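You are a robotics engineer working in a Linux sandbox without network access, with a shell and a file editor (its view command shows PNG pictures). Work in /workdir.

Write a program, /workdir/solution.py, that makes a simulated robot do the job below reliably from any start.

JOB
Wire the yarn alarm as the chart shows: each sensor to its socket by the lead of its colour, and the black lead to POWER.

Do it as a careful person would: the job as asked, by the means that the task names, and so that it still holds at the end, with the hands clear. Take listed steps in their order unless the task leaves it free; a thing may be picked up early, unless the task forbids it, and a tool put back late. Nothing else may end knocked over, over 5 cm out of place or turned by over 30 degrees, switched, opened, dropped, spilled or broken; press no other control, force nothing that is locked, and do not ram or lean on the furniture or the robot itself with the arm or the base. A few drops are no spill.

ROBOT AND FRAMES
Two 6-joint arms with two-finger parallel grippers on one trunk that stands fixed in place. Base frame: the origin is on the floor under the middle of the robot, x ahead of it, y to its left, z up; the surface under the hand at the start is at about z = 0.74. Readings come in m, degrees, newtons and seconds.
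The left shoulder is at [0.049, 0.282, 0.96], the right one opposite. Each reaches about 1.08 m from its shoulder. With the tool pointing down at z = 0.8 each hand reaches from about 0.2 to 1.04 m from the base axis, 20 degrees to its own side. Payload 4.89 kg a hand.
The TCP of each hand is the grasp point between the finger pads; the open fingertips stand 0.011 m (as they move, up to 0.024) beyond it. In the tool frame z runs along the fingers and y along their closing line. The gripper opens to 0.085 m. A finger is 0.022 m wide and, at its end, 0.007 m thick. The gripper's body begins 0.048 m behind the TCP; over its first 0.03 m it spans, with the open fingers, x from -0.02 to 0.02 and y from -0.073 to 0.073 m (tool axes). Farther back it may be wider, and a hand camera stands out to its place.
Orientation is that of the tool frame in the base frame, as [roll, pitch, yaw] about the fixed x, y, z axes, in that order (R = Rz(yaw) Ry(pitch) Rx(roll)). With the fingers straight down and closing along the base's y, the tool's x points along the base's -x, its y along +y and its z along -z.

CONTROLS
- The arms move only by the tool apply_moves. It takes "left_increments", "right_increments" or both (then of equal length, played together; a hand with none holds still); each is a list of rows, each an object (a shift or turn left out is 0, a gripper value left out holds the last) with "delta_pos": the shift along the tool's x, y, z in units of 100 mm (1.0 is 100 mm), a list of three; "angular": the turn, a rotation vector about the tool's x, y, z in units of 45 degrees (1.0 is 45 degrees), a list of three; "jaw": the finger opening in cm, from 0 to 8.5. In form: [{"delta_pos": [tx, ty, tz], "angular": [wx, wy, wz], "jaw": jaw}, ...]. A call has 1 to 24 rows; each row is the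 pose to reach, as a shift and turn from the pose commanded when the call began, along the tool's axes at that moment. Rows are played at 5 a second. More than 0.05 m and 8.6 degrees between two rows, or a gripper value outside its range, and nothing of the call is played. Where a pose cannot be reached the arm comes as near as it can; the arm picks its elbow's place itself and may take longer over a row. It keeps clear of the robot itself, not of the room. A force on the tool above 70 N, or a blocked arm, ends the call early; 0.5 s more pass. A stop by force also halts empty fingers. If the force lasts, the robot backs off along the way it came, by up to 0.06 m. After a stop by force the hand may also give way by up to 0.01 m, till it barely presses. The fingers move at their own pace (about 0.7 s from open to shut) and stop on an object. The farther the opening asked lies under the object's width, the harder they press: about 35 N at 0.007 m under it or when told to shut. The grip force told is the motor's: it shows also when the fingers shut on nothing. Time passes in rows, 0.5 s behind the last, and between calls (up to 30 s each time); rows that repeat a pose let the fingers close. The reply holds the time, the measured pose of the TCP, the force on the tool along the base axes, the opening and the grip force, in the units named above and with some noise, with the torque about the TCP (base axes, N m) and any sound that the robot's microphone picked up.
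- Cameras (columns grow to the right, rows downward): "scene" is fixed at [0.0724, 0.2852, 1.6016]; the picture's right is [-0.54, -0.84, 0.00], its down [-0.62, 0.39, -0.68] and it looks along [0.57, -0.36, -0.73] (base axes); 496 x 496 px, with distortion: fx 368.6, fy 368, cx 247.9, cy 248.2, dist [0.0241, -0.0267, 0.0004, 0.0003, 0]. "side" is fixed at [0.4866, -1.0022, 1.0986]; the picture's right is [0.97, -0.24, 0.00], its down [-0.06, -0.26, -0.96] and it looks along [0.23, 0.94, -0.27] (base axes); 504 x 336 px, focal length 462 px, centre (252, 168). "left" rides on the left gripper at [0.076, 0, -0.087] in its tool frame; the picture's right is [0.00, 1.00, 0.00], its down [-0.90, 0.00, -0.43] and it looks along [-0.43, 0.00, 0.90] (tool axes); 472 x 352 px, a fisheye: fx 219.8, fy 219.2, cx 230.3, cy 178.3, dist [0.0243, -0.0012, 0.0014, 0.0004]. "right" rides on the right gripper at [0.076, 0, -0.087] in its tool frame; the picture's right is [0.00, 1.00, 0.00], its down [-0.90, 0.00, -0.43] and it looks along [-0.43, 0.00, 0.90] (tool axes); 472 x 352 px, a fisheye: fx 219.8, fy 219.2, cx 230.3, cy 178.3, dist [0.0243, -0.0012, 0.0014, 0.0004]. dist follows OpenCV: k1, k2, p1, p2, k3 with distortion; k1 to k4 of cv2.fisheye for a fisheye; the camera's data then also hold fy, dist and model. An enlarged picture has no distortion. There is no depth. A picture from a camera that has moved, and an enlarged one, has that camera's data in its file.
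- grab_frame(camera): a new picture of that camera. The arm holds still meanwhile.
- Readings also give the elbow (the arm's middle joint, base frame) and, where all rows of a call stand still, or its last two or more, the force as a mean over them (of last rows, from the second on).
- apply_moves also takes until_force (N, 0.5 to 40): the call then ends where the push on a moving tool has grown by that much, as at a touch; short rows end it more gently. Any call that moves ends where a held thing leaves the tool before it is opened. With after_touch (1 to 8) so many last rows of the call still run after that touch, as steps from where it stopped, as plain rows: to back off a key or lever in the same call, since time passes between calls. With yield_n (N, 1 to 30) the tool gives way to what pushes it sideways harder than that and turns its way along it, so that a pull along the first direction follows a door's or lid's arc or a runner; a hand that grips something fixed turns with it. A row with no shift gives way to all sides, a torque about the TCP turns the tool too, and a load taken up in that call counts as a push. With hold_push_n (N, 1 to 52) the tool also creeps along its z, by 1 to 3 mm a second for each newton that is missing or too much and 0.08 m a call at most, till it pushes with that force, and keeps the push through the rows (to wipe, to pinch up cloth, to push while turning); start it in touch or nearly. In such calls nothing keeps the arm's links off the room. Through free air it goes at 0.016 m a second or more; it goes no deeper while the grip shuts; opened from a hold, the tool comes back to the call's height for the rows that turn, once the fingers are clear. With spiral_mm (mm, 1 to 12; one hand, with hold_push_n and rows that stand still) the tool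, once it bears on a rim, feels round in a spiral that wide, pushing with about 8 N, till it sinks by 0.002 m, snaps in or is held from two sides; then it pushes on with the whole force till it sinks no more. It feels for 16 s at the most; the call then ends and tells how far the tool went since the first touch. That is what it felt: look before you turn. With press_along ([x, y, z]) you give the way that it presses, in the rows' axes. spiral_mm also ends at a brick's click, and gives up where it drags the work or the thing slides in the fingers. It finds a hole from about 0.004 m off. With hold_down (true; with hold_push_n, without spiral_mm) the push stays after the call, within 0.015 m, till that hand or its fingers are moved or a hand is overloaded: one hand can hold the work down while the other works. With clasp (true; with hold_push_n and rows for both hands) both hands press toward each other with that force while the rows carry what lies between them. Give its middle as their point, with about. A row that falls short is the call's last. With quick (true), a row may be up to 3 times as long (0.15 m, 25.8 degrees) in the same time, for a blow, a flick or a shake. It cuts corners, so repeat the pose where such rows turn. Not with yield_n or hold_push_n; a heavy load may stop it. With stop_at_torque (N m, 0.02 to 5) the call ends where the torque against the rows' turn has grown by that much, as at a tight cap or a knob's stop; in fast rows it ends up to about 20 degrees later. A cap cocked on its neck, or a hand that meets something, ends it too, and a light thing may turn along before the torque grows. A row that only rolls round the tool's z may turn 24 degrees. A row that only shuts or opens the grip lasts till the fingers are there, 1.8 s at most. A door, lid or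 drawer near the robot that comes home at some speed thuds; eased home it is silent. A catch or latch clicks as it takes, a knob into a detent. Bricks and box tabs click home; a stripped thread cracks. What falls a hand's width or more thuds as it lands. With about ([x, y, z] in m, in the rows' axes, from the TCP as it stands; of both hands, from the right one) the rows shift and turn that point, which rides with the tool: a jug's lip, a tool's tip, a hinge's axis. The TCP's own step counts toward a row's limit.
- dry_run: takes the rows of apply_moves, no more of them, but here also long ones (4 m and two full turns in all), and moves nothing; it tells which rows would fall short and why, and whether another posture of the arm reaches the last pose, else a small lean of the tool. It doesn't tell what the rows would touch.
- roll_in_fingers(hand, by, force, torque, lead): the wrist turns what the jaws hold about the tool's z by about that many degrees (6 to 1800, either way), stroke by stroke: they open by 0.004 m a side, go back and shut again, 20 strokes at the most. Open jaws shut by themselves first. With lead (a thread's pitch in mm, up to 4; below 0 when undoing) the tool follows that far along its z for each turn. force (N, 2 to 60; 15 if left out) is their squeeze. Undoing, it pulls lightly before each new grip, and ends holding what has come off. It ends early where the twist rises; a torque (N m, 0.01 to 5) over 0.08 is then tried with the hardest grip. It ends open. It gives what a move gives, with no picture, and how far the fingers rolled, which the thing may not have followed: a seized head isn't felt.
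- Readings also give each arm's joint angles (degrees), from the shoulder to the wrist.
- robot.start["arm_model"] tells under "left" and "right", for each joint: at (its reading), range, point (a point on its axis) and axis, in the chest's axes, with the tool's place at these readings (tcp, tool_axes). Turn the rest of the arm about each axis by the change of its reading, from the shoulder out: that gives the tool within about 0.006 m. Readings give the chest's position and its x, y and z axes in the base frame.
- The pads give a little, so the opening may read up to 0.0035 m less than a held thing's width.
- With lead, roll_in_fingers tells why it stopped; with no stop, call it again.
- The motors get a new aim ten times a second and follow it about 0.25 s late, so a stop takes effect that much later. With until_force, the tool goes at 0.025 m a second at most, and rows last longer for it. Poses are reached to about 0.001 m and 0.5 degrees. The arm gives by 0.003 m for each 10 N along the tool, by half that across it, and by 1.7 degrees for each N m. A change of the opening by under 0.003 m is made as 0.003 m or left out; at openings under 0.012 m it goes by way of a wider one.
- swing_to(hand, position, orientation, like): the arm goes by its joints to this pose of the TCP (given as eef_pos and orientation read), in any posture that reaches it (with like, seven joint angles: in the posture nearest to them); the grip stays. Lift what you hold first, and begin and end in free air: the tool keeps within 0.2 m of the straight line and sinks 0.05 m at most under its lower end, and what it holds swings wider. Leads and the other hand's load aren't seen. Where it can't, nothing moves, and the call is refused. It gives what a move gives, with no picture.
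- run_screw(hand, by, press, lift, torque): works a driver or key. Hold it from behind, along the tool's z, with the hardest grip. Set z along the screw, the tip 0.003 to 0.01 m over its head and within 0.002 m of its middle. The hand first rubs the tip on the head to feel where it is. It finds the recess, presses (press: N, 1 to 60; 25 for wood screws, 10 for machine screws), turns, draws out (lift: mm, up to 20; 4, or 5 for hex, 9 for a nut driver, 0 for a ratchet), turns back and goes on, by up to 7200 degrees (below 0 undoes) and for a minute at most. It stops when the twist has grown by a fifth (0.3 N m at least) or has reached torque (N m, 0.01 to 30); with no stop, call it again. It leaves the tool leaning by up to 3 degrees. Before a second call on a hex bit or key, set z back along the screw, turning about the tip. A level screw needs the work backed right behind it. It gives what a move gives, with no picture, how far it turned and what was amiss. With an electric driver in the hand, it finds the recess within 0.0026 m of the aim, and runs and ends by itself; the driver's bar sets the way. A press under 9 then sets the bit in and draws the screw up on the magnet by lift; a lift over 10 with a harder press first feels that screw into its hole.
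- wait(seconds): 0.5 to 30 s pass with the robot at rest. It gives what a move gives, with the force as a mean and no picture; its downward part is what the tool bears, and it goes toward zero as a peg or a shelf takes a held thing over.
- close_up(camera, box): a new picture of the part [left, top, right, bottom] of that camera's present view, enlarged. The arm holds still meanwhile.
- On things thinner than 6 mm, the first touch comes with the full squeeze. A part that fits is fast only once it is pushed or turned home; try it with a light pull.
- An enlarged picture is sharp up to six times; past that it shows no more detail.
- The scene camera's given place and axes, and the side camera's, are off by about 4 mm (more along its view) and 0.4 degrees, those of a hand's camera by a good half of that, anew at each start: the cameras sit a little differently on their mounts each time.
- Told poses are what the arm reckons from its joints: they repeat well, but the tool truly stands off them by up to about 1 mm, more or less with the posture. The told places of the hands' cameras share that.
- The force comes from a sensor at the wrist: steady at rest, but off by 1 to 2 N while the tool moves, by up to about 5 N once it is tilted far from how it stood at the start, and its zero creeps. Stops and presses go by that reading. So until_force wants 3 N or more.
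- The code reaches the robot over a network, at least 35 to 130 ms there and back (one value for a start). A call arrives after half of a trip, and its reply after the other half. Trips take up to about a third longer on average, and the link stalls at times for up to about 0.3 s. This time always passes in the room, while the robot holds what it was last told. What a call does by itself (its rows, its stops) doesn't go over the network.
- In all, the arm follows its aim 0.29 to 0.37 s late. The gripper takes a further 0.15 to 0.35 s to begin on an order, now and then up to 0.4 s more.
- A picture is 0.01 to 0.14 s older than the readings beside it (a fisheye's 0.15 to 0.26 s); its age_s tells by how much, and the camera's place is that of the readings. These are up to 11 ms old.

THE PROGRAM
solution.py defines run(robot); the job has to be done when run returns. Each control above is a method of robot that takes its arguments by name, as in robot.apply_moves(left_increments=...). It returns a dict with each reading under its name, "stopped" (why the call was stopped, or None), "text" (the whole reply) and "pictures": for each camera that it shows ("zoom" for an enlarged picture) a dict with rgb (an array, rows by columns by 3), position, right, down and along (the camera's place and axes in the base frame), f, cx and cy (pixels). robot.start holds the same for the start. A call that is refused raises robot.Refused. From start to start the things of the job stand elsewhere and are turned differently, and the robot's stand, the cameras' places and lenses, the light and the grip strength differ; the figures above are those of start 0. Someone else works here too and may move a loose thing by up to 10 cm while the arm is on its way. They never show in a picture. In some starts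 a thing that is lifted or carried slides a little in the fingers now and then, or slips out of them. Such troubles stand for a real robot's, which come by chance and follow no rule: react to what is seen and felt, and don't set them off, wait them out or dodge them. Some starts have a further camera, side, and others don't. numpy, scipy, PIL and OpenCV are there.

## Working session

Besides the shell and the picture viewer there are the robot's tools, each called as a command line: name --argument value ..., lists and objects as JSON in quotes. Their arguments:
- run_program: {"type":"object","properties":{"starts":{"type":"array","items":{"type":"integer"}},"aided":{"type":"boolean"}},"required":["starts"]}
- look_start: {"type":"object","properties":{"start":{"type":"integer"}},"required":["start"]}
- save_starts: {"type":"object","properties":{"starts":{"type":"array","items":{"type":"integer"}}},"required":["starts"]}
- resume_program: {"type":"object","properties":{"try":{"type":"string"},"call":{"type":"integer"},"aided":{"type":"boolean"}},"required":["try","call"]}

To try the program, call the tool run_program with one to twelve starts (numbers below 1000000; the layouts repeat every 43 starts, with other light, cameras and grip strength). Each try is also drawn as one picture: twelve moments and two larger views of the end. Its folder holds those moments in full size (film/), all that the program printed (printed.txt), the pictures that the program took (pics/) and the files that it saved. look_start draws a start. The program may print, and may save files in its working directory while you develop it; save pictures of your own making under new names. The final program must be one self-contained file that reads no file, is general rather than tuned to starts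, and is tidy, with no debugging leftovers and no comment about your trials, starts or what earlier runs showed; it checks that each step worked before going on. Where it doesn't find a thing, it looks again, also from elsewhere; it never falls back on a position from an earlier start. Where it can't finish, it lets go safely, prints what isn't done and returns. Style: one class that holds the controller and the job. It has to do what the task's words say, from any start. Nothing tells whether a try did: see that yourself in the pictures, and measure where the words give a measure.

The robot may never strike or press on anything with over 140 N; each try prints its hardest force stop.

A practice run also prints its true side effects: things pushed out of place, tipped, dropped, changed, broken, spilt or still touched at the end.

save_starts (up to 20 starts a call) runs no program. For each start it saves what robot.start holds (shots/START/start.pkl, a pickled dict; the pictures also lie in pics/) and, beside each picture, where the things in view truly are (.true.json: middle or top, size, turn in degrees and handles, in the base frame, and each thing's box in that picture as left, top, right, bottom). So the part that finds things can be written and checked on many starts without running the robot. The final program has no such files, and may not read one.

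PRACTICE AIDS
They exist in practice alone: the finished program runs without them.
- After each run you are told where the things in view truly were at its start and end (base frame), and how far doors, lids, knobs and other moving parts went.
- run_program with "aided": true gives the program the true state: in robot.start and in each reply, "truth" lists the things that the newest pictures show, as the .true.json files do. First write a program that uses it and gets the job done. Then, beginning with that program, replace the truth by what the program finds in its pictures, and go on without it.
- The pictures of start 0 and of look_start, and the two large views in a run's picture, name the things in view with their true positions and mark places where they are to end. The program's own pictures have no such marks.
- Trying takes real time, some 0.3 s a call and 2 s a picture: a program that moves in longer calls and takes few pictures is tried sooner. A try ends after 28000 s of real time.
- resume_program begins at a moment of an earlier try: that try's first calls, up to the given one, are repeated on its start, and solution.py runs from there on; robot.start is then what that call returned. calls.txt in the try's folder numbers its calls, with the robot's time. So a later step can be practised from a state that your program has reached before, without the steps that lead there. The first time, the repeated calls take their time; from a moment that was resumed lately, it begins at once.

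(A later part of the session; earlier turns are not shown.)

```bash
cd /workdir && cat src/z_dev.py && grep -n "" runs/020_start21/log.txt | sed -n 1,400p | grep -n -i -E "push|press|standing|SHORT|open|setback|orange" | head -80
```

```text
# ---- dev logging
MAX_SETBACKS = 4
import sys, time, pickle, traceback
np.set_printoptions(precision=4, suppress=True, linewidth=200)
LOG = open('log.txt', 'w', buffering=1)
def log(*a): print(*a, file=LOG)
T = {}; HIST = {}
_W = YarnAlarmWirer
class Spy:
    def __init__(s, r): s.r = r; s.start = r.start; s.Refused = r.Refused; s.n = 0; s.truth = None
    def __getattr__(s, k):
        def f(**a):
            t = time.time(); o = getattr(s.r, k)(**a); s.n += 1; T[k] = T.get(k, 0) + time.time() - t
            if o.get('truth'): s.truth = o['truth']
            if k == 'apply_moves' and (o['stopped'] or o.get('heard') or 'until_force' in a):
                h = 'left' if 'left_increments' in a else 'right'
                log('   #%d' % s.n, h, a.get('until_force') and round(a['until_force']), '|', (o['stopped'] or '').replace('the force on the tool changed by as much as was asked', 'F').split(';')[0][:110], '|', o.get('heard'), o[h + '_eef_pos'], 'F', o[h + '_wrist_force'], o[h + '_opening'])
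            return o
        return f
def _wrap(name, after=None):
    f = getattr(_W, name)
    def g(s, *a, **k):
        if not after: HIST[s.robot.n] = (dict(s.held), set(s.seated), set(s.spoilt))
        if not after: log('#%d t=%.0f' % (s.robot.n, s.now['clock']), name, *[x for x in a if isinstance(x, (str, tuple, float))])
        r = f(s, *a, **k)
        if after: after(s, r, *a)
        return r
    setattr(_W, name, g)
for n in 'find_rig measure_holes read_chart pick_up take_other_end plug_in_next feel_into push_home press_shoulder put_down unplug inspect'.split():
    if hasattr(_W, n): _wrap(n)
def _grip(s, r, hand, colour):
    p, R = s.pose(hand); f, a = s.held[hand]; t = [x for x in (s.robot.truth or []) if x['name'] == colour + ' plug']
    m = p + R @ (f - a * .011); e = ''
    if t:
        t = min(t, key=lambda x: np.linalg.norm(x['centre'] - m)); e = 'est-true(tool) %s' % np.round(R.T @ (m - t['centre']) * 1000, 1) + ' tilt %s est %.1f' % (t.get('tilt'), np.degrees(np.arcsin(abs((R @ a)[2]))))
    log('   #%d grip' % s.robot.n, hand, np.round(f * 1000, 1), 'ang %.1f' % np.degrees(np.arctan2(a[0], a[2])), 'ok' if s.grips_well(hand) else 'POOR', s.now[hand + '_opening'], e)
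_wrap('check_grip', _grip)
_wrap('choose_grasp', lambda s, r, plugs, failed: log('   plugs', [(np.round(f - s.origin, 3).tolist(), round(azimuth_of(a)), bool(c)) for f, a, c in plugs], '->', r and (r[0], np.round(r[1] - s.origin, 3), r[3])))
_wrap('standing_height', lambda s, r, *a: log('   standing', r and round(r * 1000, 1)))
_wrap('push', lambda s, r, h, *a: log('   push', r, h in s.held and 'front h %.1f' % (1000 * ((s.pose(h)[0] + s.pose(h)[1] @ s.held[h][0])[2] - s.table))))
_shift = _W.shift; P = []
def shift(s, h, by, **k):
    fr = sys._getframe(1)
    if fr.f_code.co_name == 'feel_into' and by[2] == .005: P.append(np.round(s.tip(h, fr.f_locals['key']) @ np.stack([heading(fr.f_locals['azimuth']), heading(fr.f_locals['azimuth'] + 90), UP], 1) * 1000, 1).tolist())
    return _shift(s, h, by, **k)
_W.shift = shift
_feel = _W.feel_into
def feel(s, h, key, az):
    P.clear()
    try: _feel(s, h, key, az)
    finally: log('   PECKS', len(P) + 1, key, h, P, '->', h in s.held and np.round(s.tip(h, key) @ np.stack([heading(az), heading(az + 90), UP], 1) * 1000, 1))
_W.feel_into = feel
_wrap('survey', lambda s, r: log('   origin', s.origin, s.yaw, 'mounts', {h: np.round(m * 1000, 1) for h, m in s.mounts.items()}, 'chart', s.chart[0] - s.origin, s.chart[1], {k[0]: round((s.origin[1] + .154 - v[1]) / .044) for k, v in s.holes.items() if k[1] == 'socket'}, 'sensor', s.holes['blue', 'sensor'] - s.origin))
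_move = _W.move
def move(s, goals, *a, **k):
    if s.origin is not None:
        for h, g in goals.items():
            st = s.pose(h); c = [s.clearance(h, *s.between(h, st, g, u), s.now[h + '_opening'] * 100) for u in np.linspace(0, 1, 9)]
            if min(c) < min(.01, c[0] - .002, c[-1] - .002) or min(c) < 0 and np.linalg.norm(st[0] - g[0]) > .03: log('   TIGHT #%d' % s.robot.n, h, np.round(np.array(c) * 1000))
    r = _move(s, goals, *a, **k)
    for h, g in goals.items():
        e = s.pose(h)[0] - g[0]
        if r and np.linalg.norm(e) > .006 and 'until_force' not in k: log('   SHORT #%d' % s.robot.n, h, np.round(e * 1000, 1))
    return r
_W.move = move
_fit = fit_plug
def fit_plug(pics, colour, front, axis, *a, **k):
    r = _fit(pics, colour, front, axis, *a, **k)
    log('      fit', len(pics), 'moved', np.round((r[0] - front) * 1000, 1), 'turn %.1f' % np.degrees(np.linalg.norm(np.cross(axis, r[1]))), 'shown %.2f' % r[2], r[0], r[1])
    return r
_print = print
def print(*a, **k):
    _print(*a, **k)
    if 'file' not in k:
        _print('!!', *a, file=LOG); T['setbacks'] = T.get('setbacks', 0) + 1
        if T['setbacks'] >= MAX_SETBACKS and 'lead:' in a[0]: raise LookupError('dev stop')
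def run(robot):
    w = _W(Spy(robot)); t = time.time()
    try: w.run()
    except LookupError as e: log('LOOKUP', e if type(e) is LookupError else traceback.format_exc())
    except Exception: log(traceback.format_exc())
    log('end', w.robot.n, w.now['clock'], sorted(w.seated), round(time.time() - t), {k: round(v) for k, v in T.items()}, 'cpu', round(time.process_time()))
    _print('seated', len(w.seated))
    pickle.dump({k: v for k, v in w.__dict__.items() if k not in ('robot', 'now')}, open('state.pkl', 'wb')); pickle.dump(HIST, open('hist.pkl', 'wb'))

def revive(robot, run, call=None, **over):
    if call: over = {**dict(zip(('held', 'seated', 'spoilt'), pickle.load(open(f'/workdir/runs/{run}/hist.pkl', 'rb'))[call])), **over}
    st = pickle.load(open(f'/workdir/runs/{run}/state.pkl', 'rb')); w = _W.__new__(_W); w.__dict__.update(st); w.__dict__.update(over)
    w.robot = Spy(robot); w.now = robot.wait(seconds=.5); return w
4:4:   origin [0.7285 0.0011 0.7408] -0.10839264209396049 mounts {'left': array([ 0.3,  1.6, -2.4, -1.6,  1.2, -3. ]), 'right': array([ 1.8,  0.3,  1.4, -1.1, -1.7,  1.5])} chart [ 0.274   0.1316 -0.0008] -7.756596826622657 {'red': 2, 'yellow': 1, 'blue': 4, 'green': 5, 'orange': 3, 'black': 6} sensor [ 0.112  -0.0003  0.0499]
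23:23:#73 t=144 push_home right ('yellow', 'sensor') 10.0
25:25:   push True front h 50.1
27:27:   standing 0.2
33:33:#91 t=180 push_home left ('yellow', 'socket') -10.0
35:35:   push True front h 39.3
37:37:   standing -0.3
56:56:#144 t=284 push_home left ('green', 'sensor') -10.0
58:58:   push True front h 49.7
59:59:   SHORT #148 left [ 0.  -0.5 -6.3]
61:61:   standing 0.0
67:67:#164 t=323 push_home right ('green', 'socket') 10.0
69:69:   push True front h 39.9
70:70:   SHORT #168 right [ 0.6  0.7 -6. ]
72:72:   standing 0.1
91:91:#213 t=420 push_home left ('blue', 'sensor') -10.0
93:93:   push True front h 49.2
95:95:   standing -0.0
101:101:#231 t=456 push_home right ('blue', 'socket') 0.0
103:103:   push True front h 39.8
105:105:   standing 0.6
106:106:#238 t=471 pick_up orange
115:115:#255 t=499 take_other_end right orange
120:120:#272 t=530 plug_in_next orange
123:123:#278 t=544 feel_into right ('orange', 'sensor') 10.0
124:124:   PECKS 4 ('orange', 'sensor') right [[0.8, -0.4, -1.0], [-1.3, 0.1, 0.0], [0.6, -0.6, -1.5]] -> [ 1.1 -0.6 -3.5]
125:125:#297 t=578 push_home right ('orange', 'sensor') 10.0
127:127:   push False front h 51.4
128:128:#300 t=587 press_shoulder right 10.0
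129:129:   SHORT #301 right [ 0.   0.1 -7.5]
131:131:   SHORT #304 right [ 0.2  0.  -9.2]
132:132:   push True False
133:133:   SHORT #306 right [  0.7  -0.3 -14. ]
135:135:   standing 4.2
136:136:#307 t=602 press_shoulder right 10.0
138:138:   SHORT #311 right [-0.1 -0.1 -8.1]
139:139:   push False False
140:140:   SHORT #313 right [ 1.2 -0.9 -8.8]
142:142:   standing 3.0
143:143:#314 t=618 press_shoulder right 10.0
145:145:   push False False
147:147:   standing 4.2
148:148:!! orange lead: the orange plug does not go home in its sensor
149:149:#322 t=636 take_other_end left orange
151:151:!! orange lead: the other orange plug does not hang free
152:152:#336 t=674 take_other_end left orange
153:153:!! orange lead: the other orange plug does not hang free
154:154:#349 t=702 take_other_end left orange
155:155:!! orange lead: the other orange plug does not hang free
157:157:end 360 725.2 [('blue', 'sensor'), ('blue', 'socket'), ('green', 'sensor'), ('green', 'socket'), ('yellow', 'sensor'), ('yellow', 'socket')] 1348 {'apply_moves': 1151, 'grab_frame': 21, 'close_up': 133, 'setbacks': 4} cpu 42
```

```bash
cd /workdir && cat src/b_geo.py src/c_vis.py
```

```text
# ---------------------------------------------------------------------------------------- geometry

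def unit(v):
    v = np.asarray(v, float)
    return v / np.linalg.norm(v, axis=-1, keepdims=True)


def heading(azimuth):
    """The level direction at this angle (degrees) from the base's x."""
    a = np.radians(azimuth)
    return np.stack([np.cos(a), np.sin(a), np.zeros_like(a)], -1)


def azimuth_of(v):
    return float(np.degrees(np.arctan2(v[1], v[0])))


def leaning(azimuth, lean):
    """Tool axes: fingers down and leaning toward the azimuth, the camera on the side they come from."""
    ahead, t = heading(azimuth), np.radians(lean)
    z, x = ahead * np.sin(t) - UP * np.cos(t), -ahead * np.cos(t) - UP * np.sin(t)
    return np.stack([x, np.cross(z, x), z], 1)


def turn_between(a, b):
    """The shortest rotation that takes direction a to direction b."""
    return Rotation.align_vectors([b], [a])[0].as_matrix()


def grid(origin, first, second, along_first, along_second):
    """Points of a plane; rows run along the first direction, columns along the second."""
    return origin + along_first[:, None, None] * first + along_second[None, :, None] * second


def span(half, step):
    n = int(round(half / step))
    return np.arange(-n, n + 1) * step


def project(pic, points):
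    """Pixels of base-frame points in a hand camera's picture, fisheye or enlarged."""
    d = np.asarray(points, float) - pic["position"]
    x, y, z = d @ pic["right"], d @ pic["down"], d @ pic["along"]
    if pic.get("model") == "fisheye":
        r = np.hypot(x, y) + 1e-12
        t = np.arctan2(r, z)
        scale = t * np.polyval([*pic["dist"][::-1], 1.0], t * t) / r
    else:
        scale = 1 / np.maximum(z, 1e-6)
    return np.stack([pic["f"] * x * scale + pic["cx"], pic.get("fy", pic["f"]) * y * scale + pic["cy"]], -1)


def in_view(pic, points):
    uv = project(pic, points)
    return np.all((uv >= 0) & (uv <= np.array(pic["rgb"].shape[1::-1]) - 1), -1)


def sample(pic, image, points):
    """Values of an image at a two-dimensional array of base-frame points; 0 outside the picture."""
    uv = np.clip(project(pic, points), -9, 9999).astype(np.float32)
    return cv2.remap(image, uv[..., 0], uv[..., 1], cv2.INTER_LINEAR)


def remounted(pic, error):
    """The picture with its camera shifted and turned by an error of its mount (camera axes)."""
    axes = np.stack([pic["right"], pic["down"], pic["along"]], 1)
    right, down, along = (axes @ Rotation.from_rotvec(error[3:]).as_matrix()).T
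    return {**pic, "position": pic["position"] + axes @ error[:3], "right": right, "down": down, "along": along}


# ------------------------------------------------------------------------------------------ vision

def ramp(value, middle, width):
    return np.clip((value - middle) / width + 0.5, 0, 1).astype(np.float32)


def grey(pic):
    return pic["rgb"].astype(np.float32).mean(2)


def likeness(pic, colour, printed=False):
    """How much each pixel looks like a lead (or small print) of this colour, from 0 to 1."""
    rgb = cv2.GaussianBlur(pic["rgb"].astype(np.float32) / 255, (0, 0), max(0.6, pic["f"] / 800))
    hue, saturation, value = cv2.split(cv2.cvtColor(rgb, cv2.COLOR_RGB2HSV))
    if colour == "black":
        dark = ramp(-value / np.percentile(value, 70), -0.62, 0.2) * ramp(-saturation * value, -0.12, 0.06)
        warmth = cv2.GaussianBlur(rgb[..., 0] - rgb[..., 2], (0, 0), 1.0) / (value + 0.03)
        return dark if printed else dark * ramp(-warmth, -0.11, 0.1)
    middle, tolerance, *least = COLOURS[colour]
    off = np.abs((hue - middle + 180) % 360 - 180)
    return ramp(-off, -tolerance, 6) * ramp(saturation, least[printed], 0.12) * ramp(saturation * value, 0.022, 0.02)


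def row_of(middle, yaw, pitch, count):
    """Places of a row of evenly spaced things, from the robot's left to its right."""
    return middle + np.outer((count - 1) / 2 - np.arange(count), heading(yaw + 90)) * pitch


def find_labels(pic, height):
    """The row of coloured sensor labels: its middle, its yaw and its colours from the left, or None."""
    maps, step, best = [likeness(pic, c, True) for c in COLOURS], 0.002, (0.0,)
    pitch = int(round(SENSOR_PITCH / step))
    for yaw in range(-20, 21, 2):
        plane = grid(np.array([0.8, 0, height]), heading(yaw), heading(yaw - 90), span(0.3, step), span(0.5, step))
        fill = np.array([cv2.blur(sample(pic, m, plane), (21, 7)) for m in maps])
        row = np.array([np.roll(fill, (2 - k) * pitch, 2) for k in range(5)])
        score = np.minimum(np.sqrt(row.max(0)).sum(0), np.sqrt(row.max(1)).sum(0))
        i, j = np.unravel_index(score.argmax(), score.shape)
        if score[i, j] > best[0]:
            best = (score[i, j], plane[i, j], yaw, row[:, :, i, j])
    if best[0] < 2.5:
        return None
    return best[1], best[2], [list(COLOURS)[k] for k in linear_sum_assignment(-best[3])[1]]


def hole_contrast(pic, plane, step):
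    """For each point of a level grid, how much darker it is than an even ring round it."""
    image = sample(pic, grey(pic), plane)
    r = np.hypot(*np.meshgrid(span(0.005, step), span(0.005, step)))
    core, ring = (r < 0.002) * 1.0, ((r > 0.0036) & (r < 0.005)) * 1.0
    inside = cv2.filter2D(image, -1, core / core.sum())
    around = cv2.filter2D(image, -1, ring / ring.sum())
    uneven = np.sqrt(np.maximum(cv2.filter2D(image * image, -1, ring / ring.sum()) - around ** 2, 0))
    return (around - inside - 2 * uneven) / (around + 1), image, inside, around


def find_hole(pic, guess, reach=0.006):
    """The middle of the dark hole near a guessed place, in the level plane through it, or None."""
    step = 0.00025
    plane = grid(guess, heading(0), heading(90), span(reach + 0.006, step), span(reach + 0.006, step))
    if not in_view(pic, plane).all():
        return None
    contrast, image, inside, around = hole_contrast(pic, plane, step)
    contrast[np.linalg.norm(plane - guess, axis=-1) > reach] = -1
    at = np.unravel_index(contrast.argmax(), contrast.shape)
    if contrast[at] < 0.12:
        return None
    weight = np.clip(0.7 * around[at] + 0.3 * inside[at] - image, 0, None)
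    weight *= np.linalg.norm(plane - plane[at], axis=-1) < 0.0036
    return (plane * weight[..., None]).sum((0, 1)) / weight.sum()


def find_hole_row(pic, middle, yaw, pitch, count):
    """Middle and yaw of the row of holes near a guess, or None."""
    step, best = 0.0005, (0.0,)
    for angle in yaw + span(4, 0.5):
        plane = grid(middle, heading(angle), heading(angle - 90), span(0.02, step), span(0.17, step))
        contrast = cv2.dilate(np.clip(hole_contrast(pic, plane, step)[0], 0, 0.3), np.ones((3, 3)))
        columns = plane.shape[1] // 2 + span(0.018 / step, 1)
        score = sum(contrast[:, columns + int(round((k - (count - 1) / 2) * pitch / step))] for k in range(count))
        score = cv2.GaussianBlur(score, (0, 0), 1.5)
        i, j = np.unravel_index(score.argmax(), score.shape)
        if score[i, j] > best[0]:
            best = (score[i, j], plane[i, columns[j]], angle)
    return best[1:] if best[0] > 0.1 * count else None


def chart_axes(yaw):
    """Directions to the right along the chart and up its face."""
    t = np.radians(CHART_LEAN)
    return heading(yaw - 90), heading(yaw) * np.sin(t) + UP * np.cos(t)


def find_chart(pic, guess, yaw, reach, turn):
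    """The chart's foot, its yaw and its rows' colours from the top, by its coloured lines, or None."""
    names = [*COLOURS, "black"]
    maps = [cv2.GaussianBlur(likeness(pic, c, True), (0, 0), pic["f"] * 0.005) for c in names]

    def lines(feet, angle):
        right, up = chart_axes(angle)
        points = grid(np.zeros(3), up, right, CHART_ROWS, np.linspace(-0.5, 0.5, 13) * CHART_LINE)
        on, off = (feet[:, None] + (points + up * lift).reshape(-1, 3) for lift in (0, -0.009))
        fill = [np.maximum(sample(pic, m, on) - sample(pic, m, off), 0) for m in maps]
        return np.array(fill).reshape(6, len(feet), 6, -1).mean(3)

    def score(feet, angle):
        return lines(feet, angle).max(2).sum(0)

    feet = grid(guess, heading(0), heading(90), span(reach, 0.005), span(reach, 0.02)).reshape(-1, 3)
    tried = [(score(feet, angle), angle) for angle in yaw + span(turn, 3)]
    scores, angle = max(tried, key=lambda t: t[0].max())
    foot = feet[scores.argmax()]
    fit = minimize(lambda v: -score((foot + [v[0] / 200, v[1] / 100, 0])[None], angle + v[2])[0], np.zeros(3),
                   method="Nelder-Mead", options={"initial_simplex": np.vstack([np.zeros(3), np.eye(3)])}).x
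    foot, angle = foot + [fit[0] / 200, fit[1] / 100, 0], angle + fit[2]
    fill = lines(foot[None], angle)[:, 0].T
    order = linear_sum_assignment(-fill)[1]
    if np.sort(fill[np.arange(6), order])[1] < 0.15:
        return None
    return foot, angle, [names[k] for k in order]


def white_balance(pic, height):
    """Gains that give the table, which fills most of the picture, the same pale tint in any camera."""
    plane = grid(np.array([0.85, 0, height]), heading(0), heading(90), span(0.15, 0.005), span(0.45, 0.005))
    rgb = sample(pic, pic["rgb"].astype(np.float32), plane).reshape(-1, 3)
    rgb = rgb[rgb.min(1) > 40]
    gains = np.array(TABLE_TINT) / np.median(rgb / rgb[:, 1:2], 0)
    return (gains / gains.max()).astype(np.float32)


def glyph(pic, middle, right, up, half_width):
    """The dark print round a point of a plane, scaled to one height, as a unit vector, or None."""
    step = 0.0004
    plane = grid(middle, -up, right, span(0.015, step), span(half_width, step))
    if not in_view(pic, plane).all():
        return None
    image = cv2.GaussianBlur(sample(pic, grey(pic), plane), (0, 0), 0.8)
    paper, darkest = np.percentile(image, 75), np.percentile(image[15:-15], 1)
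    ink = np.clip((paper - image) / max(paper - darkest, 1), 0, 1)
    _, labels, boxes, _ = cv2.connectedComponentsWithStats((ink > 0.5).astype(np.uint8))
    level = len(ink) / 2
    parts = [k for k, (_, y, _, h, area) in enumerate(boxes)
             if k and y + 3 < level < y + h - 3 and h < len(ink) - 4 and area > 40]
    if not parts:
        return None
    ys, xs = np.nonzero(np.isin(labels, parts))
    scale = 24 / (np.ptp(ys) + 1)
    shift = np.array([24, 16]) - scale * np.array([xs.min() + xs.max(), ys.min() + ys.max()]) / 2
    ink *= cv2.dilate(np.isin(labels, parts).astype(np.uint8), np.ones((3, 3)))
    shape = cv2.warpAffine(ink, np.array([[scale, 0, shift[0]], [0, scale, shift[1]]]), (48, 32))
    shape = cv2.GaussianBlur(shape, (0, 0), 1.2).ravel()
    return unit(shape - shape.mean())


def find_plugs(pic, colour, plane, allowed=1.0, angles=range(0, 360, 10)):
    """Plugs that lie in the plane of a grid, best first: score, barrel's front and axis of each.

    The angles are those of the pin, from the grid's first direction toward its second.
    """
    first, second = plane[1, 0] - plane[0, 0], plane[0, 1] - plane[0, 0]
    step = np.linalg.norm(first)
    dark = sample(pic, likeness(pic, "black", True), plane)
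    tint = dark if colour == "black" else sample(pic, likeness(pic, colour), plane)
    x, y = np.meshgrid(span(0.028, step), span(0.028, step), indexing="ij")
    turns, scores = heading(np.array(angles, float)), []
    for c, s, _ in turns:
        along, across = x * c + y * s, np.abs(y * c - x * s)

        def mean(image, back, front, inner, outer):
            kernel = ((along > back) & (along < front) & (across >= inner) & (across < outer)).astype(np.float32)
            return cv2.filter2D(image, -1, kernel / kernel.sum(), borderType=cv2.BORDER_CONSTANT)

        score = mean(tint, -0.012, 0.012, 0, 0.0055) - 0.7 * mean(tint, -0.012, 0.012, 0.009, 0.013)
        score -= 0.5 * mean(tint, 0.016, 0.024, 0, 0.006)
        boot = mean(dark, -0.022, -0.015, 0, 0.0025) - mean(dark, 0.016, 0.026, 0, 0.0025)
        scores.append(score + 0.4 * boot * np.clip(score * 2, 0, 1))
    best, found = np.max(scores, 0) * allowed * in_view(pic, plane), []
    while len(found) < 4 and best.max() > 0.7:
        at = np.unravel_index(best.argmax(), best.shape)
        c, s, _ = turns[np.argmax([score[at] for score in scores])]
        axis, side = (first * c + second * s) / step, (second * c - first * s) / step
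        found.append((float(best[at]), plane[at] + axis * BARREL_LENGTH / 2, axis))
        best[np.hypot((plane - plane[at]) @ axis / 0.024, (plane - plane[at]) @ side / 0.011) < 1] = 0
    return found


def barrel_outline(front, axis, eye, with_back):
    """Points on a barrel's outline as seen from the eye, and the outline's normals there."""
    view = unit(eye - front + axis * BARREL_LENGTH / 2)
    side = unit(np.cross(axis, view))
    near = np.cross(side, axis)
    facing, rim = np.sign(axis @ view), BARREL_RADIUS - 0.0008
    points, tangents, outward = [], [], []
    for sign in (-1, 1):
        for back in OUTLINE_STEPS:
            points.append(front - axis * back + sign * side * BARREL_RADIUS)
            tangents.append(axis)
            outward.append(sign * side)
    arcs = [(front, axis, -facing * rim, rim, (-50, -42, -34, 34, 42, 50))]
    if with_back:
        bulge = 0.0038 if facing < 0 else rim
        arcs.append((front - axis * BARREL_LENGTH, -axis, bulge, bulge, (-25, -15, -5, 5, 15, 25)))
    for middle, out, bulge, radius, angles in arcs:
        for a in np.radians(angles):
            points.append(middle + side * radius * np.sin(a) + near * bulge * np.cos(a))
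            tangents.append(side * radius * np.cos(a) - near * bulge * np.sin(a))
            outward.append(out)
    normals = unit(np.cross(np.array(points) - eye, tangents))
    return np.array(points), normals * np.sign((normals * outward).sum(1))[:, None]


def fit_plug(pics, colour, front, axis, doubt, tilt_doubt, reach=0.005, frame=np.eye(3)):
    """Fit a barrel to its outline in some pictures, beginning at a guess.

    doubt is the guess's error along the frame's axes (m), tilt_doubt that of its axis about them (rad).
    Gives the barrel's front, its axis and the share of the outline that the worst picture shows.
    """
    maps = [-1.5 * np.log(grey(pic) + 10) if colour == "black" else likeness(pic, colour) for pic in pics]
    first_middle, first_axis = front - axis * BARREL_LENGTH / 2, axis
    middle, swell, step, shown = first_middle.copy(), np.zeros(2), 0.0001, 0.0
    ribbed = np.tile((OUTLINE_STEPS > 0.005) & (OUTLINE_STEPS < 0.022), 2)
    for window in (reach, reach, reach / 2, 0.002, 0.0015, 0.001):
        rows, gaps, trust = [], [], []
        offsets = span(window + 0.001, step)
        for pic, tint in zip(pics, maps):
            points, normals = barrel_outline(middle + axis * BARREL_LENGTH / 2, axis, pic["position"], colour != "black")
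            profiles = sample(pic, tint, points[:, None] + offsets[None, :, None] * normals[:, None])
            kernel = np.concatenate([np.linspace(0.5, 1.5, 10), [0], -np.linspace(1.5, 0.5, 10)])[None] / 10
            edges = cv2.filter2D(profiles, -1, kernel)[:, 10:-10]
            at = (edges * (1 - 0.3 * (offsets[10:-10] / window) ** 2)).argmax(1)
            widening = np.column_stack([np.ones(len(at)), np.append(ribbed, np.zeros(len(at) - len(ribbed)))])
            gaps.append(offsets[10 + at] - widening @ swell)
            trust.append((edges[np.arange(len(at)), at] > 0.3) & in_view(pic, points))
            rows.append(np.column_stack([normals, np.cross(points - middle, normals), widening]))
        matrix, gap, good = np.vstack(rows), np.concatenate(gaps), np.concatenate(trust)
        prior = block_diag((frame / doubt).T, (frame / tilt_doubt).T, np.eye(2) / 0.0003)
        back = np.concatenate([first_middle - middle, np.cross(axis, first_axis), 0.0002 - swell])
        change = np.zeros(8)
        for spread in (window, window / 2, window / 4, window / 4):
            weight = good / np.hypot(1, (gap - matrix @ change) / spread) / 0.0003
            change = np.linalg.lstsq(np.vstack([matrix * weight[:, None], prior]),
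                                     np.concatenate([gap * weight, prior @ back]), rcond=None)[0]
        middle, axis, swell = middle + change[:3], Rotation.from_rotvec(change[3:6]).apply(axis), swell + change[6:]
        shown = (good & (np.abs(gap - matrix @ change) < 0.0007)).reshape(len(pics), -1).mean(1).min()
    return middle + axis * BARREL_LENGTH / 2, axis, shown


def calibrate(sightings, rows):
    """Adjust both rows of holes and both cameras' mounts to all sightings of the holes.

    sightings holds hand, picture, hole numbers and pixels for each view; rows holds middle and yaw
    of the sockets and of the sensors. Gives the eleven holes and each hand's mount error.
    """
    def unpack(v):
        holes = np.vstack([row_of(middle + v[4 * k:4 * k + 3] * 0.02, yaw + 5 * v[4 * k + 3], pitch, count)
                           for k, ((middle, yaw), pitch, count)
                           in enumerate(zip(rows, (SOCKET_PITCH, SENSOR_PITCH), (6, 5)))])
        mounts = v[8:20].reshape(2, 6) * np.repeat([0.002, 0.004], 3)
        return holes + v[20:53].reshape(11, 3) * 0.0001, dict(zip(HANDS, mounts)), v[53:].reshape(-1, 3) * 0.0004

    def misfit(v):
        holes, mounts, shifts = unpack(v)
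        errors = [(project(remounted(pic, mounts[hand]), holes[numbers] + shift) - pixels).ravel() / pic["f"] / 0.0005
                  for (hand, pic, numbers, pixels), shift in zip(sightings, shifts)]
        return np.concatenate([*errors, v])

    return unpack(least_squares(misfit, np.zeros(53 + 3 * len(sightings)), loss="soft_l1").x)[:2]
```

```bash
cd /workdir && sed -n 115,157p runs/020_start21/log.txt | cut -c1-260; sed -n 290,325p runs/020_start21/calls.txt | cut -c1-250
```

```text
#255 t=499 take_other_end right orange
      fit 2 moved [-1.9 -1.8  0.8] turn 9.1 shown 1.00 [ 0.7969 -0.25    0.8883] [-0.0371  0.1226 -0.9918]
      fit 2 moved [0.  0.1 0.2] turn 2.6 shown 1.00 [ 0.7969 -0.2499  0.8884] [-0.0032  0.0935 -0.9956]
      fit 1 moved [ 0.1  0.  -0.3] turn 0.1 shown 1.00 [ 0.7973 -0.2496  0.8881] [-0.0028  0.0912 -0.9958]
   #272 grip left [11.1  0.  31.3] ang 40.4 ok 0.013 est-true(tool) [ 0.6 -0.2 -0.5] tilt 4 est 84.8
#272 t=530 plug_in_next orange
      fit 1 moved [-0.2  1.3  1.5] turn 0.4 shown 0.96 [ 0.8404 -0.1338  0.8217] [-0.0014  0.0077 -1.    ]
   #278 grip right [ 2.6  0.6 35.1] ang 35.0 ok 0.013 est-true(tool) [-1.7  0.8  0.4] tilt 1 est 89.5
#278 t=544 feel_into right ('orange', 'sensor') 10.0
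   PECKS 4 ('orange', 'sensor') right [[0.8, -0.4, -1.0], [-1.3, 0.1, 0.0], [0.6, -0.6, -1.5]] -> [ 1.1 -0.6 -3.5]
#297 t=578 push_home right ('orange', 'sensor') 10.0
   #298 right 22 |  | None [0.8234, -0.1385, 0.8219] F [-0.4, 1.3, 21.9] 0.013
   push False front h 51.4
#300 t=587 press_shoulder right 10.0
   SHORT #301 right [ 0.   0.1 -7.5]
   #303 right 32 |  | snap [0.8352, -0.1359, 0.8431] F [-1.5, 0.6, 35.3] 0.0068
   SHORT #304 right [ 0.2  0.  -9.2]
   push True False
   SHORT #306 right [  0.7  -0.3 -14. ]
      fit 1 moved [-0.1 -0.2  2.2] turn 0.7 shown 1.00 [ 0.8399 -0.1353  0.7949] [-0.0127  0.0006 -0.9999]
   standing 4.2
#307 t=602 press_shoulder right 10.0
   #310 right 32 |  | None [0.8346, -0.1348, 0.848] F [-0.7, 1.3, 31.0] 0.0061
   SHORT #311 right [-0.1 -0.1 -8.1]
   push False False
   SHORT #313 right [ 1.2 -0.9 -8.8]
      fit 1 moved [-0.2  0.1  1. ] turn 1.4 shown 1.00 [ 0.8399 -0.1349  0.7937] [-0.0078 -0.0225 -0.9997]
   standing 3.0
#314 t=618 press_shoulder right 10.0
   #317 right 32 | stopped in row 14 (right hand): F | None [0.8344, -0.1352, 0.8506] F [0.3, 1.1, 5.5] 0.0061
   push False False
      fit 1 moved [-0.2  0.   2.2] turn 1.2 shown 1.00 [ 0.8399 -0.135   0.7948] [-0.0102 -0.0192 -0.9998]
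   standing 4.2
!! orange lead: the orange plug does not go home in its sensor
#322 t=636 take_other_end left orange
   #324 left None |  | pop [0.7707, 0.0522, 1.2545] F [0.5, 0.8, -2.5] 0.013
!! orange lead: the other orange plug does not hang free
#336 t=674 take_other_end left orange
!! orange lead: the other orange plug does not hang free
#349 t=702 take_other_end left orange
!! orange lead: the other orange plug does not hang free
LOOKUP dev stop
end 360 725.2 [('blue', 'sensor'), ('blue', 'socket'), ('green', 'sensor'), ('green', 'socket'), ('yellow', 'sensor'), ('yellow', 'socket')] 1348 {'apply_moves': 1151, 'grab_frame': 21, 'close_up': 133, 'setbacks': 4} cpu 42
290 565.2 s apply_moves
291 567.1 s apply_moves
292 568.3 s apply_moves
293 570.2 s apply_moves
294 572.2 s apply_moves
295 574.0 s apply_moves
296 575.9 s apply_moves
297 577.7 s apply_moves
298 581.6 s apply_moves
299 583.3 s apply_moves
300 586.6 s apply_moves
301 588.9 s apply_moves
302 591.3 s apply_moves
303 595.1 s apply_moves
304 596.7 s apply_moves
305 599.7 s apply_moves
306 602.5 s apply_moves
307 602.6 s close_up
308 605.3 s apply_moves
309 607.5 s apply_moves
310 611.3 s apply_moves
311 613.0 s apply_moves
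312 615.4 s apply_moves
313 618.2 s apply_moves
314 618.4 s close_up
315 621.2 s apply_moves
316 623.5 s apply_moves
317 627.0 s apply_moves
318 629.5 s apply_moves
319 632.1 s apply_moves
320 632.2 s close_up
321 633.7 s apply_moves
322 635.9 s apply_moves
323 639.5 s apply_moves
324 643.1 s apply_moves
325 646.9 s apply_moves
```

```bash
cd /workdir && grep -n -A34 "feel_into right ('red', 'sensor')" runs/020_start0/log.txt | cut -c1-230; grep -n -A34 "feel_into right ('orange', 'sensor')" runs/020_start11/log.txt | cut -c1-230
```

```text
164:#337 t=634 feel_into right ('red', 'sensor') 10.0
165-   PECKS 2 ('red', 'sensor') right [[0.3, -1.1, -0.2]] -> [ 0.5  0.7 -3.7]
166-#347 t=652 push_home right ('red', 'sensor') 10.0
167-   #348 right 22 |  | None [0.7735, 0.0831, 0.8233] F [0.6, -1.1, 22.9] 0.0127
168-   push False front h 52.0
169-#350 t=660 press_shoulder right 10.0
170-   SHORT #351 right [-0.8  0.1 -8.2]
171-   #353 right 32 |  | snap [0.7854, 0.0847, 0.8399] F [-2.8, -1.7, 33.9] 0.0112
172-   SHORT #354 right [-0.7  0.1 -7.7]
173-   push True False
174-   SHORT #356 right [  2.2   0.2 -12.8]
175-      fit 1 moved [-0.1  0.1  2.2] turn 0.5 shown 0.82 [0.7911 0.0851 0.7939] [-0.0079 -0.0049 -1.    ]
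176-   standing 4.2
177-#357 t=675 press_shoulder right 10.0
178-   #360 right 32 |  | None [0.7869, 0.0847, 0.8478] F [-1.3, -0.4, 32.5] 0.006
179-   SHORT #361 right [ 0.1  0.  -8.9]
180-   push False False
181-   SHORT #363 right [  0.3  -0.2 -10.6]
182-      fit 1 moved [0.  0.2 2.4] turn 0.2 shown 1.00 [0.7912 0.0852 0.7941] [-0.0015  0.0031 -1.    ]
183-   standing 4.4
184-#364 t=691 press_shoulder right 10.0
185-   #367 right 32 |  | None [0.7866, 0.0844, 0.8462] F [-0.1, 0.5, 28.5] 0.0065
186-   SHORT #368 right [-0.1  0.  -6.9]
187-   push False False
188-   SHORT #370 right [-0.2 -0.9 -9.8]
189-      fit 1 moved [0.  0.1 2.4] turn 0.3 shown 1.00 [0.7912 0.0851 0.7941] [-0.0014  0.0055 -1.    ]
190-   standing 4.4
191-!! red lead: the red plug does not go home in its sensor
192-#373 t=711 take_other_end left red
193-   #375 left None |  | pop [0.7213, 0.2737, 1.2545] F [0.8, 0.2, -0.2] 0.0127
194-      fit 2 moved [12.   7.9 -8.6] turn 5.5 shown 1.00 [0.7487 0.1611 0.8539] [-0.201   0.1731 -0.9642]
195-      fit 2 moved [ 2.1  1.3 -1.2] turn 3.7 shown 1.00 [0.7508 0.1623 0.8527] [-0.141   0.1966 -0.9703]
196-      fit 1 moved [-0.1  0.  -0.1] turn 0.3 shown 1.00 [0.751  0.162  0.8525] [-0.1475  0.1964 -0.9694]
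197-   #393 grip right [10.6  0.1 30.5] ang 38.2 ok 0.0127 est-true(tool) [-0.8  0.2  0.6] tilt 14 est 75.8
198-#393 t=754 plug_in_next red
--
201:#399 t=768 feel_into right ('red', 'sensor') 10.0
202-   PECKS 1 ('red', 'sensor') right [] -> [-1.4  0.7 -3.8]
203-#406 t=781 push_home right ('red', 'sensor') 10.0
204-   #407 right 22 | stopped in row 13 (right hand): F | None [0.7801, 0.084, 0.8248] F [1.0, 1.5, 3.4] 0.0127
205-   push False front h 54.2
206-#408 t=786 press_shoulder right 10.0
207-   #411 right 32 |  | snap [0.7853, 0.0848, 0.8445] F [-3.4, 0.7, 28.4] 0.0065
208-   SHORT #412 right [ 0.2 -0.1 -8. ]
209-   push True False
210-   SHORT #414 right [ 0.6 -0.6 -6.9]
211-      fit 1 moved [-0.3  0.4 -1.4] turn 0.9 shown 1.00 [0.7908 0.0855 0.7903] [-0.0152 -0.0002 -0.9999]
212-   standing 0.6
213-#417 t=806 plug_in_next red
214-      fit 1 moved [-0.1  0.2 -1.2] turn 0.3 shown 0.93 [0.6796 0.0152 0.8081] [-0.0048  0.0002 -1.    ]
215-   #421 grip left [11.6 -0.5 32.4] ang 40.6 ok 0.0127 est-true(tool) [-1.4  0.2  2.4] tilt 53 est 89.7
216-#421 t=813 feel_into left ('red', 'socket') -0.0
217-   PECKS 1 ('red', 'socket') left [] -> [ 0.1  0.  -3.6]
218-#425 t=820 push_home left ('red', 'socket') -0.0
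219-   #426 left 22 |  | None [0.6682, 0.0154, 0.8084] F [3.9, 0.9, 11.1] 0.0127
220-   push False front h 36.8
221-#428 t=828 press_shoulder left -0.0
222-   #431 left 32 |  | None [0.6729, 0.0148, 0.8184] F [1.2, -0.1, 3.8] 0.0
223-   push False False
224-      fit 1 moved [-0.1 -2.   1.3] turn 0.3 shown 0.36 [0.6792 0.0131 0.7828] [-0.0042  0.002  -1.    ]
225-   standing None
226-!! red lead: the red plug does not go home in its socket
227-#438 t=848 unplug ('red', 'sensor')
228-      fit 1 moved [-0.1  0.4 -1.9] turn 0.5 shown 0.64 [0.7911 0.0854 0.7898] [-0.0089  0.0028 -1.    ]
229-   standing 0.1
230-   #443 left 6 |  | None [0.7814, 0.0866, 0.8234] F [1.0, -0.3, 0.2] 0.0239
231-   TIGHT #444 left [-2. -2. -2. -2. -2. -2.  0.  5. 10.]
232-   #445 left None |  | pop [0.7811, 0.0865, 0.8629] F [1.6, -0.4, -0.4] 0.0127
233-      fit 1 moved [-0.1 -0.5 -0.1] turn 0.0 shown 0.79 [0.7908 0.084  0.8288] [-0.0016 -0.0056 -1.    ]
234-      fit 1 moved [-0.2 -0.5 -4. ] turn 0.1 shown 0.79 [0.7908 0.084  0.829 ] [-0.0023 -0.0058 -1.    ]
235-      fit 1 moved [ 0.  -0.5  3.8] turn 0.0 shown 0.79 [0.7909 0.084  0.8288] [-0.0012 -0.0062 -1.    ]
121:#292 t=535 feel_into right ('orange', 'sensor') 10.0
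122-   PECKS 1 ('orange', 'sensor') right [] -> [ 0.7 -0.6 -3.4]
123-#298 t=546 push_home right ('orange', 'sensor') 10.0
124-   #299 right 22 |  | None [0.7746, -0.1393, 0.8208] F [-2.1, 0.7, 21.6] 0.0128
125-   push False front h 51.0
126-#301 t=554 press_shoulder right 10.0
127-   SHORT #302 right [ 0.8 -0.8 -7.5]
128-   #304 right 32 |  | None [0.7865, -0.1372, 0.8324] F [-2.2, 0.3, 16.5] 0.0128
129-   push False False
130-   SHORT #307 right [-0.4  0.3 -6.1]
131-      fit 1 moved [-0.2  0.   2.1] turn 0.9 shown 1.00 [ 0.7902 -0.1353  0.7941] [-0.0133 -0.0077 -0.9999]
132-   standing 4.1
133-#308 t=569 press_shoulder right 10.0
134-   #311 right 32 |  | snap [0.7853, -0.136, 0.8452] F [-3.9, 0.4, 24.5] 0.0067
135-   SHORT #312 right [ 0.2  0.1 -7.8]
136-   push True False
137-   SHORT #314 right [ 1.5  0.4 -8.2]
138-      fit 1 moved [-0.3  0.1  1.9] turn 1.3 shown 1.00 [ 0.7902 -0.1352  0.7939] [-0.0142 -0.0172 -0.9998]
139-   standing 3.9
140-#315 t=584 press_shoulder right 10.0
141-   #318 right 32 |  | None [0.7851, -0.1362, 0.844] F [-5.1, 0.3, 24.3] 0.0067
142-   SHORT #319 right [-0.1 -0.6 -6.3]
143-   push False False
144-   SHORT #321 right [ 1.   0.3 -7.9]
145-      fit 1 moved [-0.1  0.   1.4] turn 1.2 shown 1.00 [ 0.7903 -0.1353  0.7934] [-0.0072 -0.0199 -0.9998]
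146-   standing 3.4
147-!! orange lead: the orange plug does not go home in its sensor
148-#324 t=603 take_other_end left orange
149-   #326 left None | stopped in row 7 (left hand): the held thing left the tool | thud [0.7199, 0.0514, 1.1639] F [-1.5, -1.5, 1.2] 0.0
150-!! orange lead: the plug has left the left hand
151-#329 t=615 pick_up orange
152-      fit 1 moved [ 8.8 -3.4 -0.1] turn 39.6 shown 0.25 [ 0.7269 -0.0601  0.7465] [ 0.6913  0.7225 -0.0113]
153-   plugs [] -> None
154-   plugs [] -> None
155-      fit 1 moved [-4.6  2.6  0. ] turn 14.2 shown 0.50 [ 0.8343 -0.094   0.7467] [ 0.7154  0.6987 -0.0002]
```

```bash
cd /workdir && cat tl.py mont.py; ls runs/020_start21/pics | tail -30; ls runs/020_start21/film runs/020_start21; cat src/x1.py
```

```text
import pickle,time,sys,json,glob
exec(open('/workdir/clean.py').read())
np.set_printoptions(precision=4,suppress=True,linewidth=170)
from mont import mont
def pic(run,n,hand):
    st=pickle.load(open(f'/workdir/runs/{run}/state.pkl','rb'));f=glob.glob(f'/workdir/runs/{run}/pics/{n:03d}_*.png')[0]
    p=json.load(open(f[:-4]+'.json'));p={**p,**{k:np.array(p[k],float) for k in ('position','right','down','along')}}
    p['rgb']=cv2.imread(f)[...,::-1]*st['gains'][hand];return remounted(p,st['mounts'][hand])
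import sys,cv2,numpy as np
def mont(files,out,cols=2,scale=1.0,labels=None):
    ims=[cv2.imread(f) if isinstance(f,str) else f for f in files]
    ims=[cv2.resize(i,None,fx=scale,fy=scale,interpolation=cv2.INTER_CUBIC if scale>1 else cv2.INTER_AREA) for i in ims]
    h=max(i.shape[0] for i in ims);w=max(i.shape[1] for i in ims)
    rows=(len(ims)+cols-1)//cols
    M=np.zeros((rows*h,cols*w,3),np.uint8)
    for k,i in enumerate(ims):
        if labels: cv2.putText(i,str(labels[k]),(3,14),0,0.5,(0,255,255),1)
        M[k//cols*h:k//cols*h+i.shape[0],k%cols*w:k%cols*w+i.shape[1]]=i
    cv2.imwrite(out,M)
if __name__=='__main__':
    mont(sys.argv[4:],sys.argv[1],int(sys.argv[2]),float(sys.argv[3]),[f.split('/')[-1] if 'shots' not in f else f for f in sys.argv[4:]])
306_zoom.json
306_zoom.png
308_zoom.json
308_zoom.png
311_zoom.json
311_zoom.png
313_zoom.json
313_zoom.png
317_zoom.json
317_zoom.png
323_zoom.json
323_zoom.png
354_zoom.json
354_zoom.png
362_zoom.json
362_zoom.png
368_zoom.json
368_zoom.png
381_zoom.json
381_zoom.png
383_zoom.json
383_zoom.png
395_zoom.json
395_zoom.png
397_zoom.json
397_zoom.png
409_zoom.json
409_zoom.png
411_zoom.json
411_zoom.png
runs/020_start21:
calls.txt
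film
film.png
hist.pkl
log.txt
pics
printed.txt
solution.py
state.pkl

runs/020_start21/film:
00_0s.png
01_39s.png
02_65s.png
03_101s.png
04_128s.png
05_180s.png
06_229s.png
07_321s.png
08_397s.png
09_550s.png
10_647s.png
11_725s.png
def run(robot):
    w = revive(robot, '012_start11', held={'left': (np.array([3.9, .5, 36.7]) / 1000, np.array([np.sin(np.radians(34.2)), 0, np.cos(np.radians(34.2))]))})
    h = 'left'; w.check_grip(h, 'yellow'); hole = w.holes['yellow', 'socket']; az = -10.; pics = []
    for up in (.1, .06, .03, .02):
        w.go({h: w.over(h, hole + UP * up, az)}, rest=4, within=.0005)
        p = w.look(h, [hole + heading(90) * .015, hole - heading(90) * .015]); f = find_hole(p, hole); pics.append(p)
        log(up, f is not None and (f - hole) * 1000)
    p = w.look_at_plug(h, hole + UP * .02, -UP); pics.append(p)
    pos, R = w.pose(h); f0, a0 = pos + R @ w.held[h][0], R @ w.held[h][1]
    fit_plug([p], 'yellow', f0, a0, .01, .2, reach=.003)
    pickle.dump((pics, hole, w.pose(h), w.held), open('data.pkl', 'wb'))
    c = hole + [.0018, -.001, 0]
    for dx, dy in [(4, 0), (3, 0), (2.25, 0), (-3, 0), (-2.25, 0), (0, 3), (0, 2.25), (0, -3), (0, -2.25), (1.5, 0), (-1.5, 0), (0, 1.5), (0, -1.5), (.75, 0), (-.75, 0), (0, .75), (0, -.75), (0, 0)]:
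        aim = c + [dx / 1000, dy / 1000, 0]
        w.go({h: w.over(h, aim + UP * .017, az)}, within=.0003, pace=.005, rest=4); idle = w.force(h); p0 = w.pose(h)[0]; out = []
        for d in (.0045, .0015):
            w.shift(h, -UP * d, pace=.002, rest=4); out.append((np.round(w.force(h) - idle, 1), np.round((w.pose(h)[0] - p0) * 1000, 1)))
            if np.linalg.norm(out[-1][0]) > 6: break
        log(dx, dy, *out)
        w.shift(h, UP * .007, rest=3)
        if dy == -2.25 or dy == -1.5 or dx == dy: w.check_grip(h, 'yellow')
```

```bash
cd /workdir && ls runs/020_start21/pics | grep png | tail -22 | tr '\n' ' '; ls runs/020_start11/pics | grep png | tail -32 | tr '\n' ' '; python3 mont.py v/a.png 4 0.7 runs/020_start21/pics/{323,354,362,368}_zoom.png runs/020_start21/film/{09_550s,10_647s,11_725s}.png
```

```text
283_left.png 284_right.png 285_zoom.png 286_zoom.png 291_zoom.png 293_zoom.png 299_zoom.png 306_zoom.png 308_zoom.png 311_zoom.png 313_zoom.png 317_zoom.png 323_zoom.png 354_zoom.png 362_zoom.png 368_zoom.png 381_zoom.png 383_zoom.png 395_zoom.png 397_zoom.png 409_zoom.png 411_zoom.png 391_left.png 392_right.png 395_right.png 396_zoom.png 397_left.png 398_zoom.png 399_zoom.png 401_left.png 402_right.png 403_zoom.png 404_zoom.png 408_left.png 409_right.png 410_zoom.png 412_left.png 413_right.png 415_left.png 416_right.png 417_zoom.png 418_zoom.png 419_zoom.png 421_left.png 422_right.png 425_right.png 426_zoom.png 427_left.png 428_zoom.png 429_zoom.png 431_left.png 432_right.png 433_zoom.png 434_zoom.png 
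```

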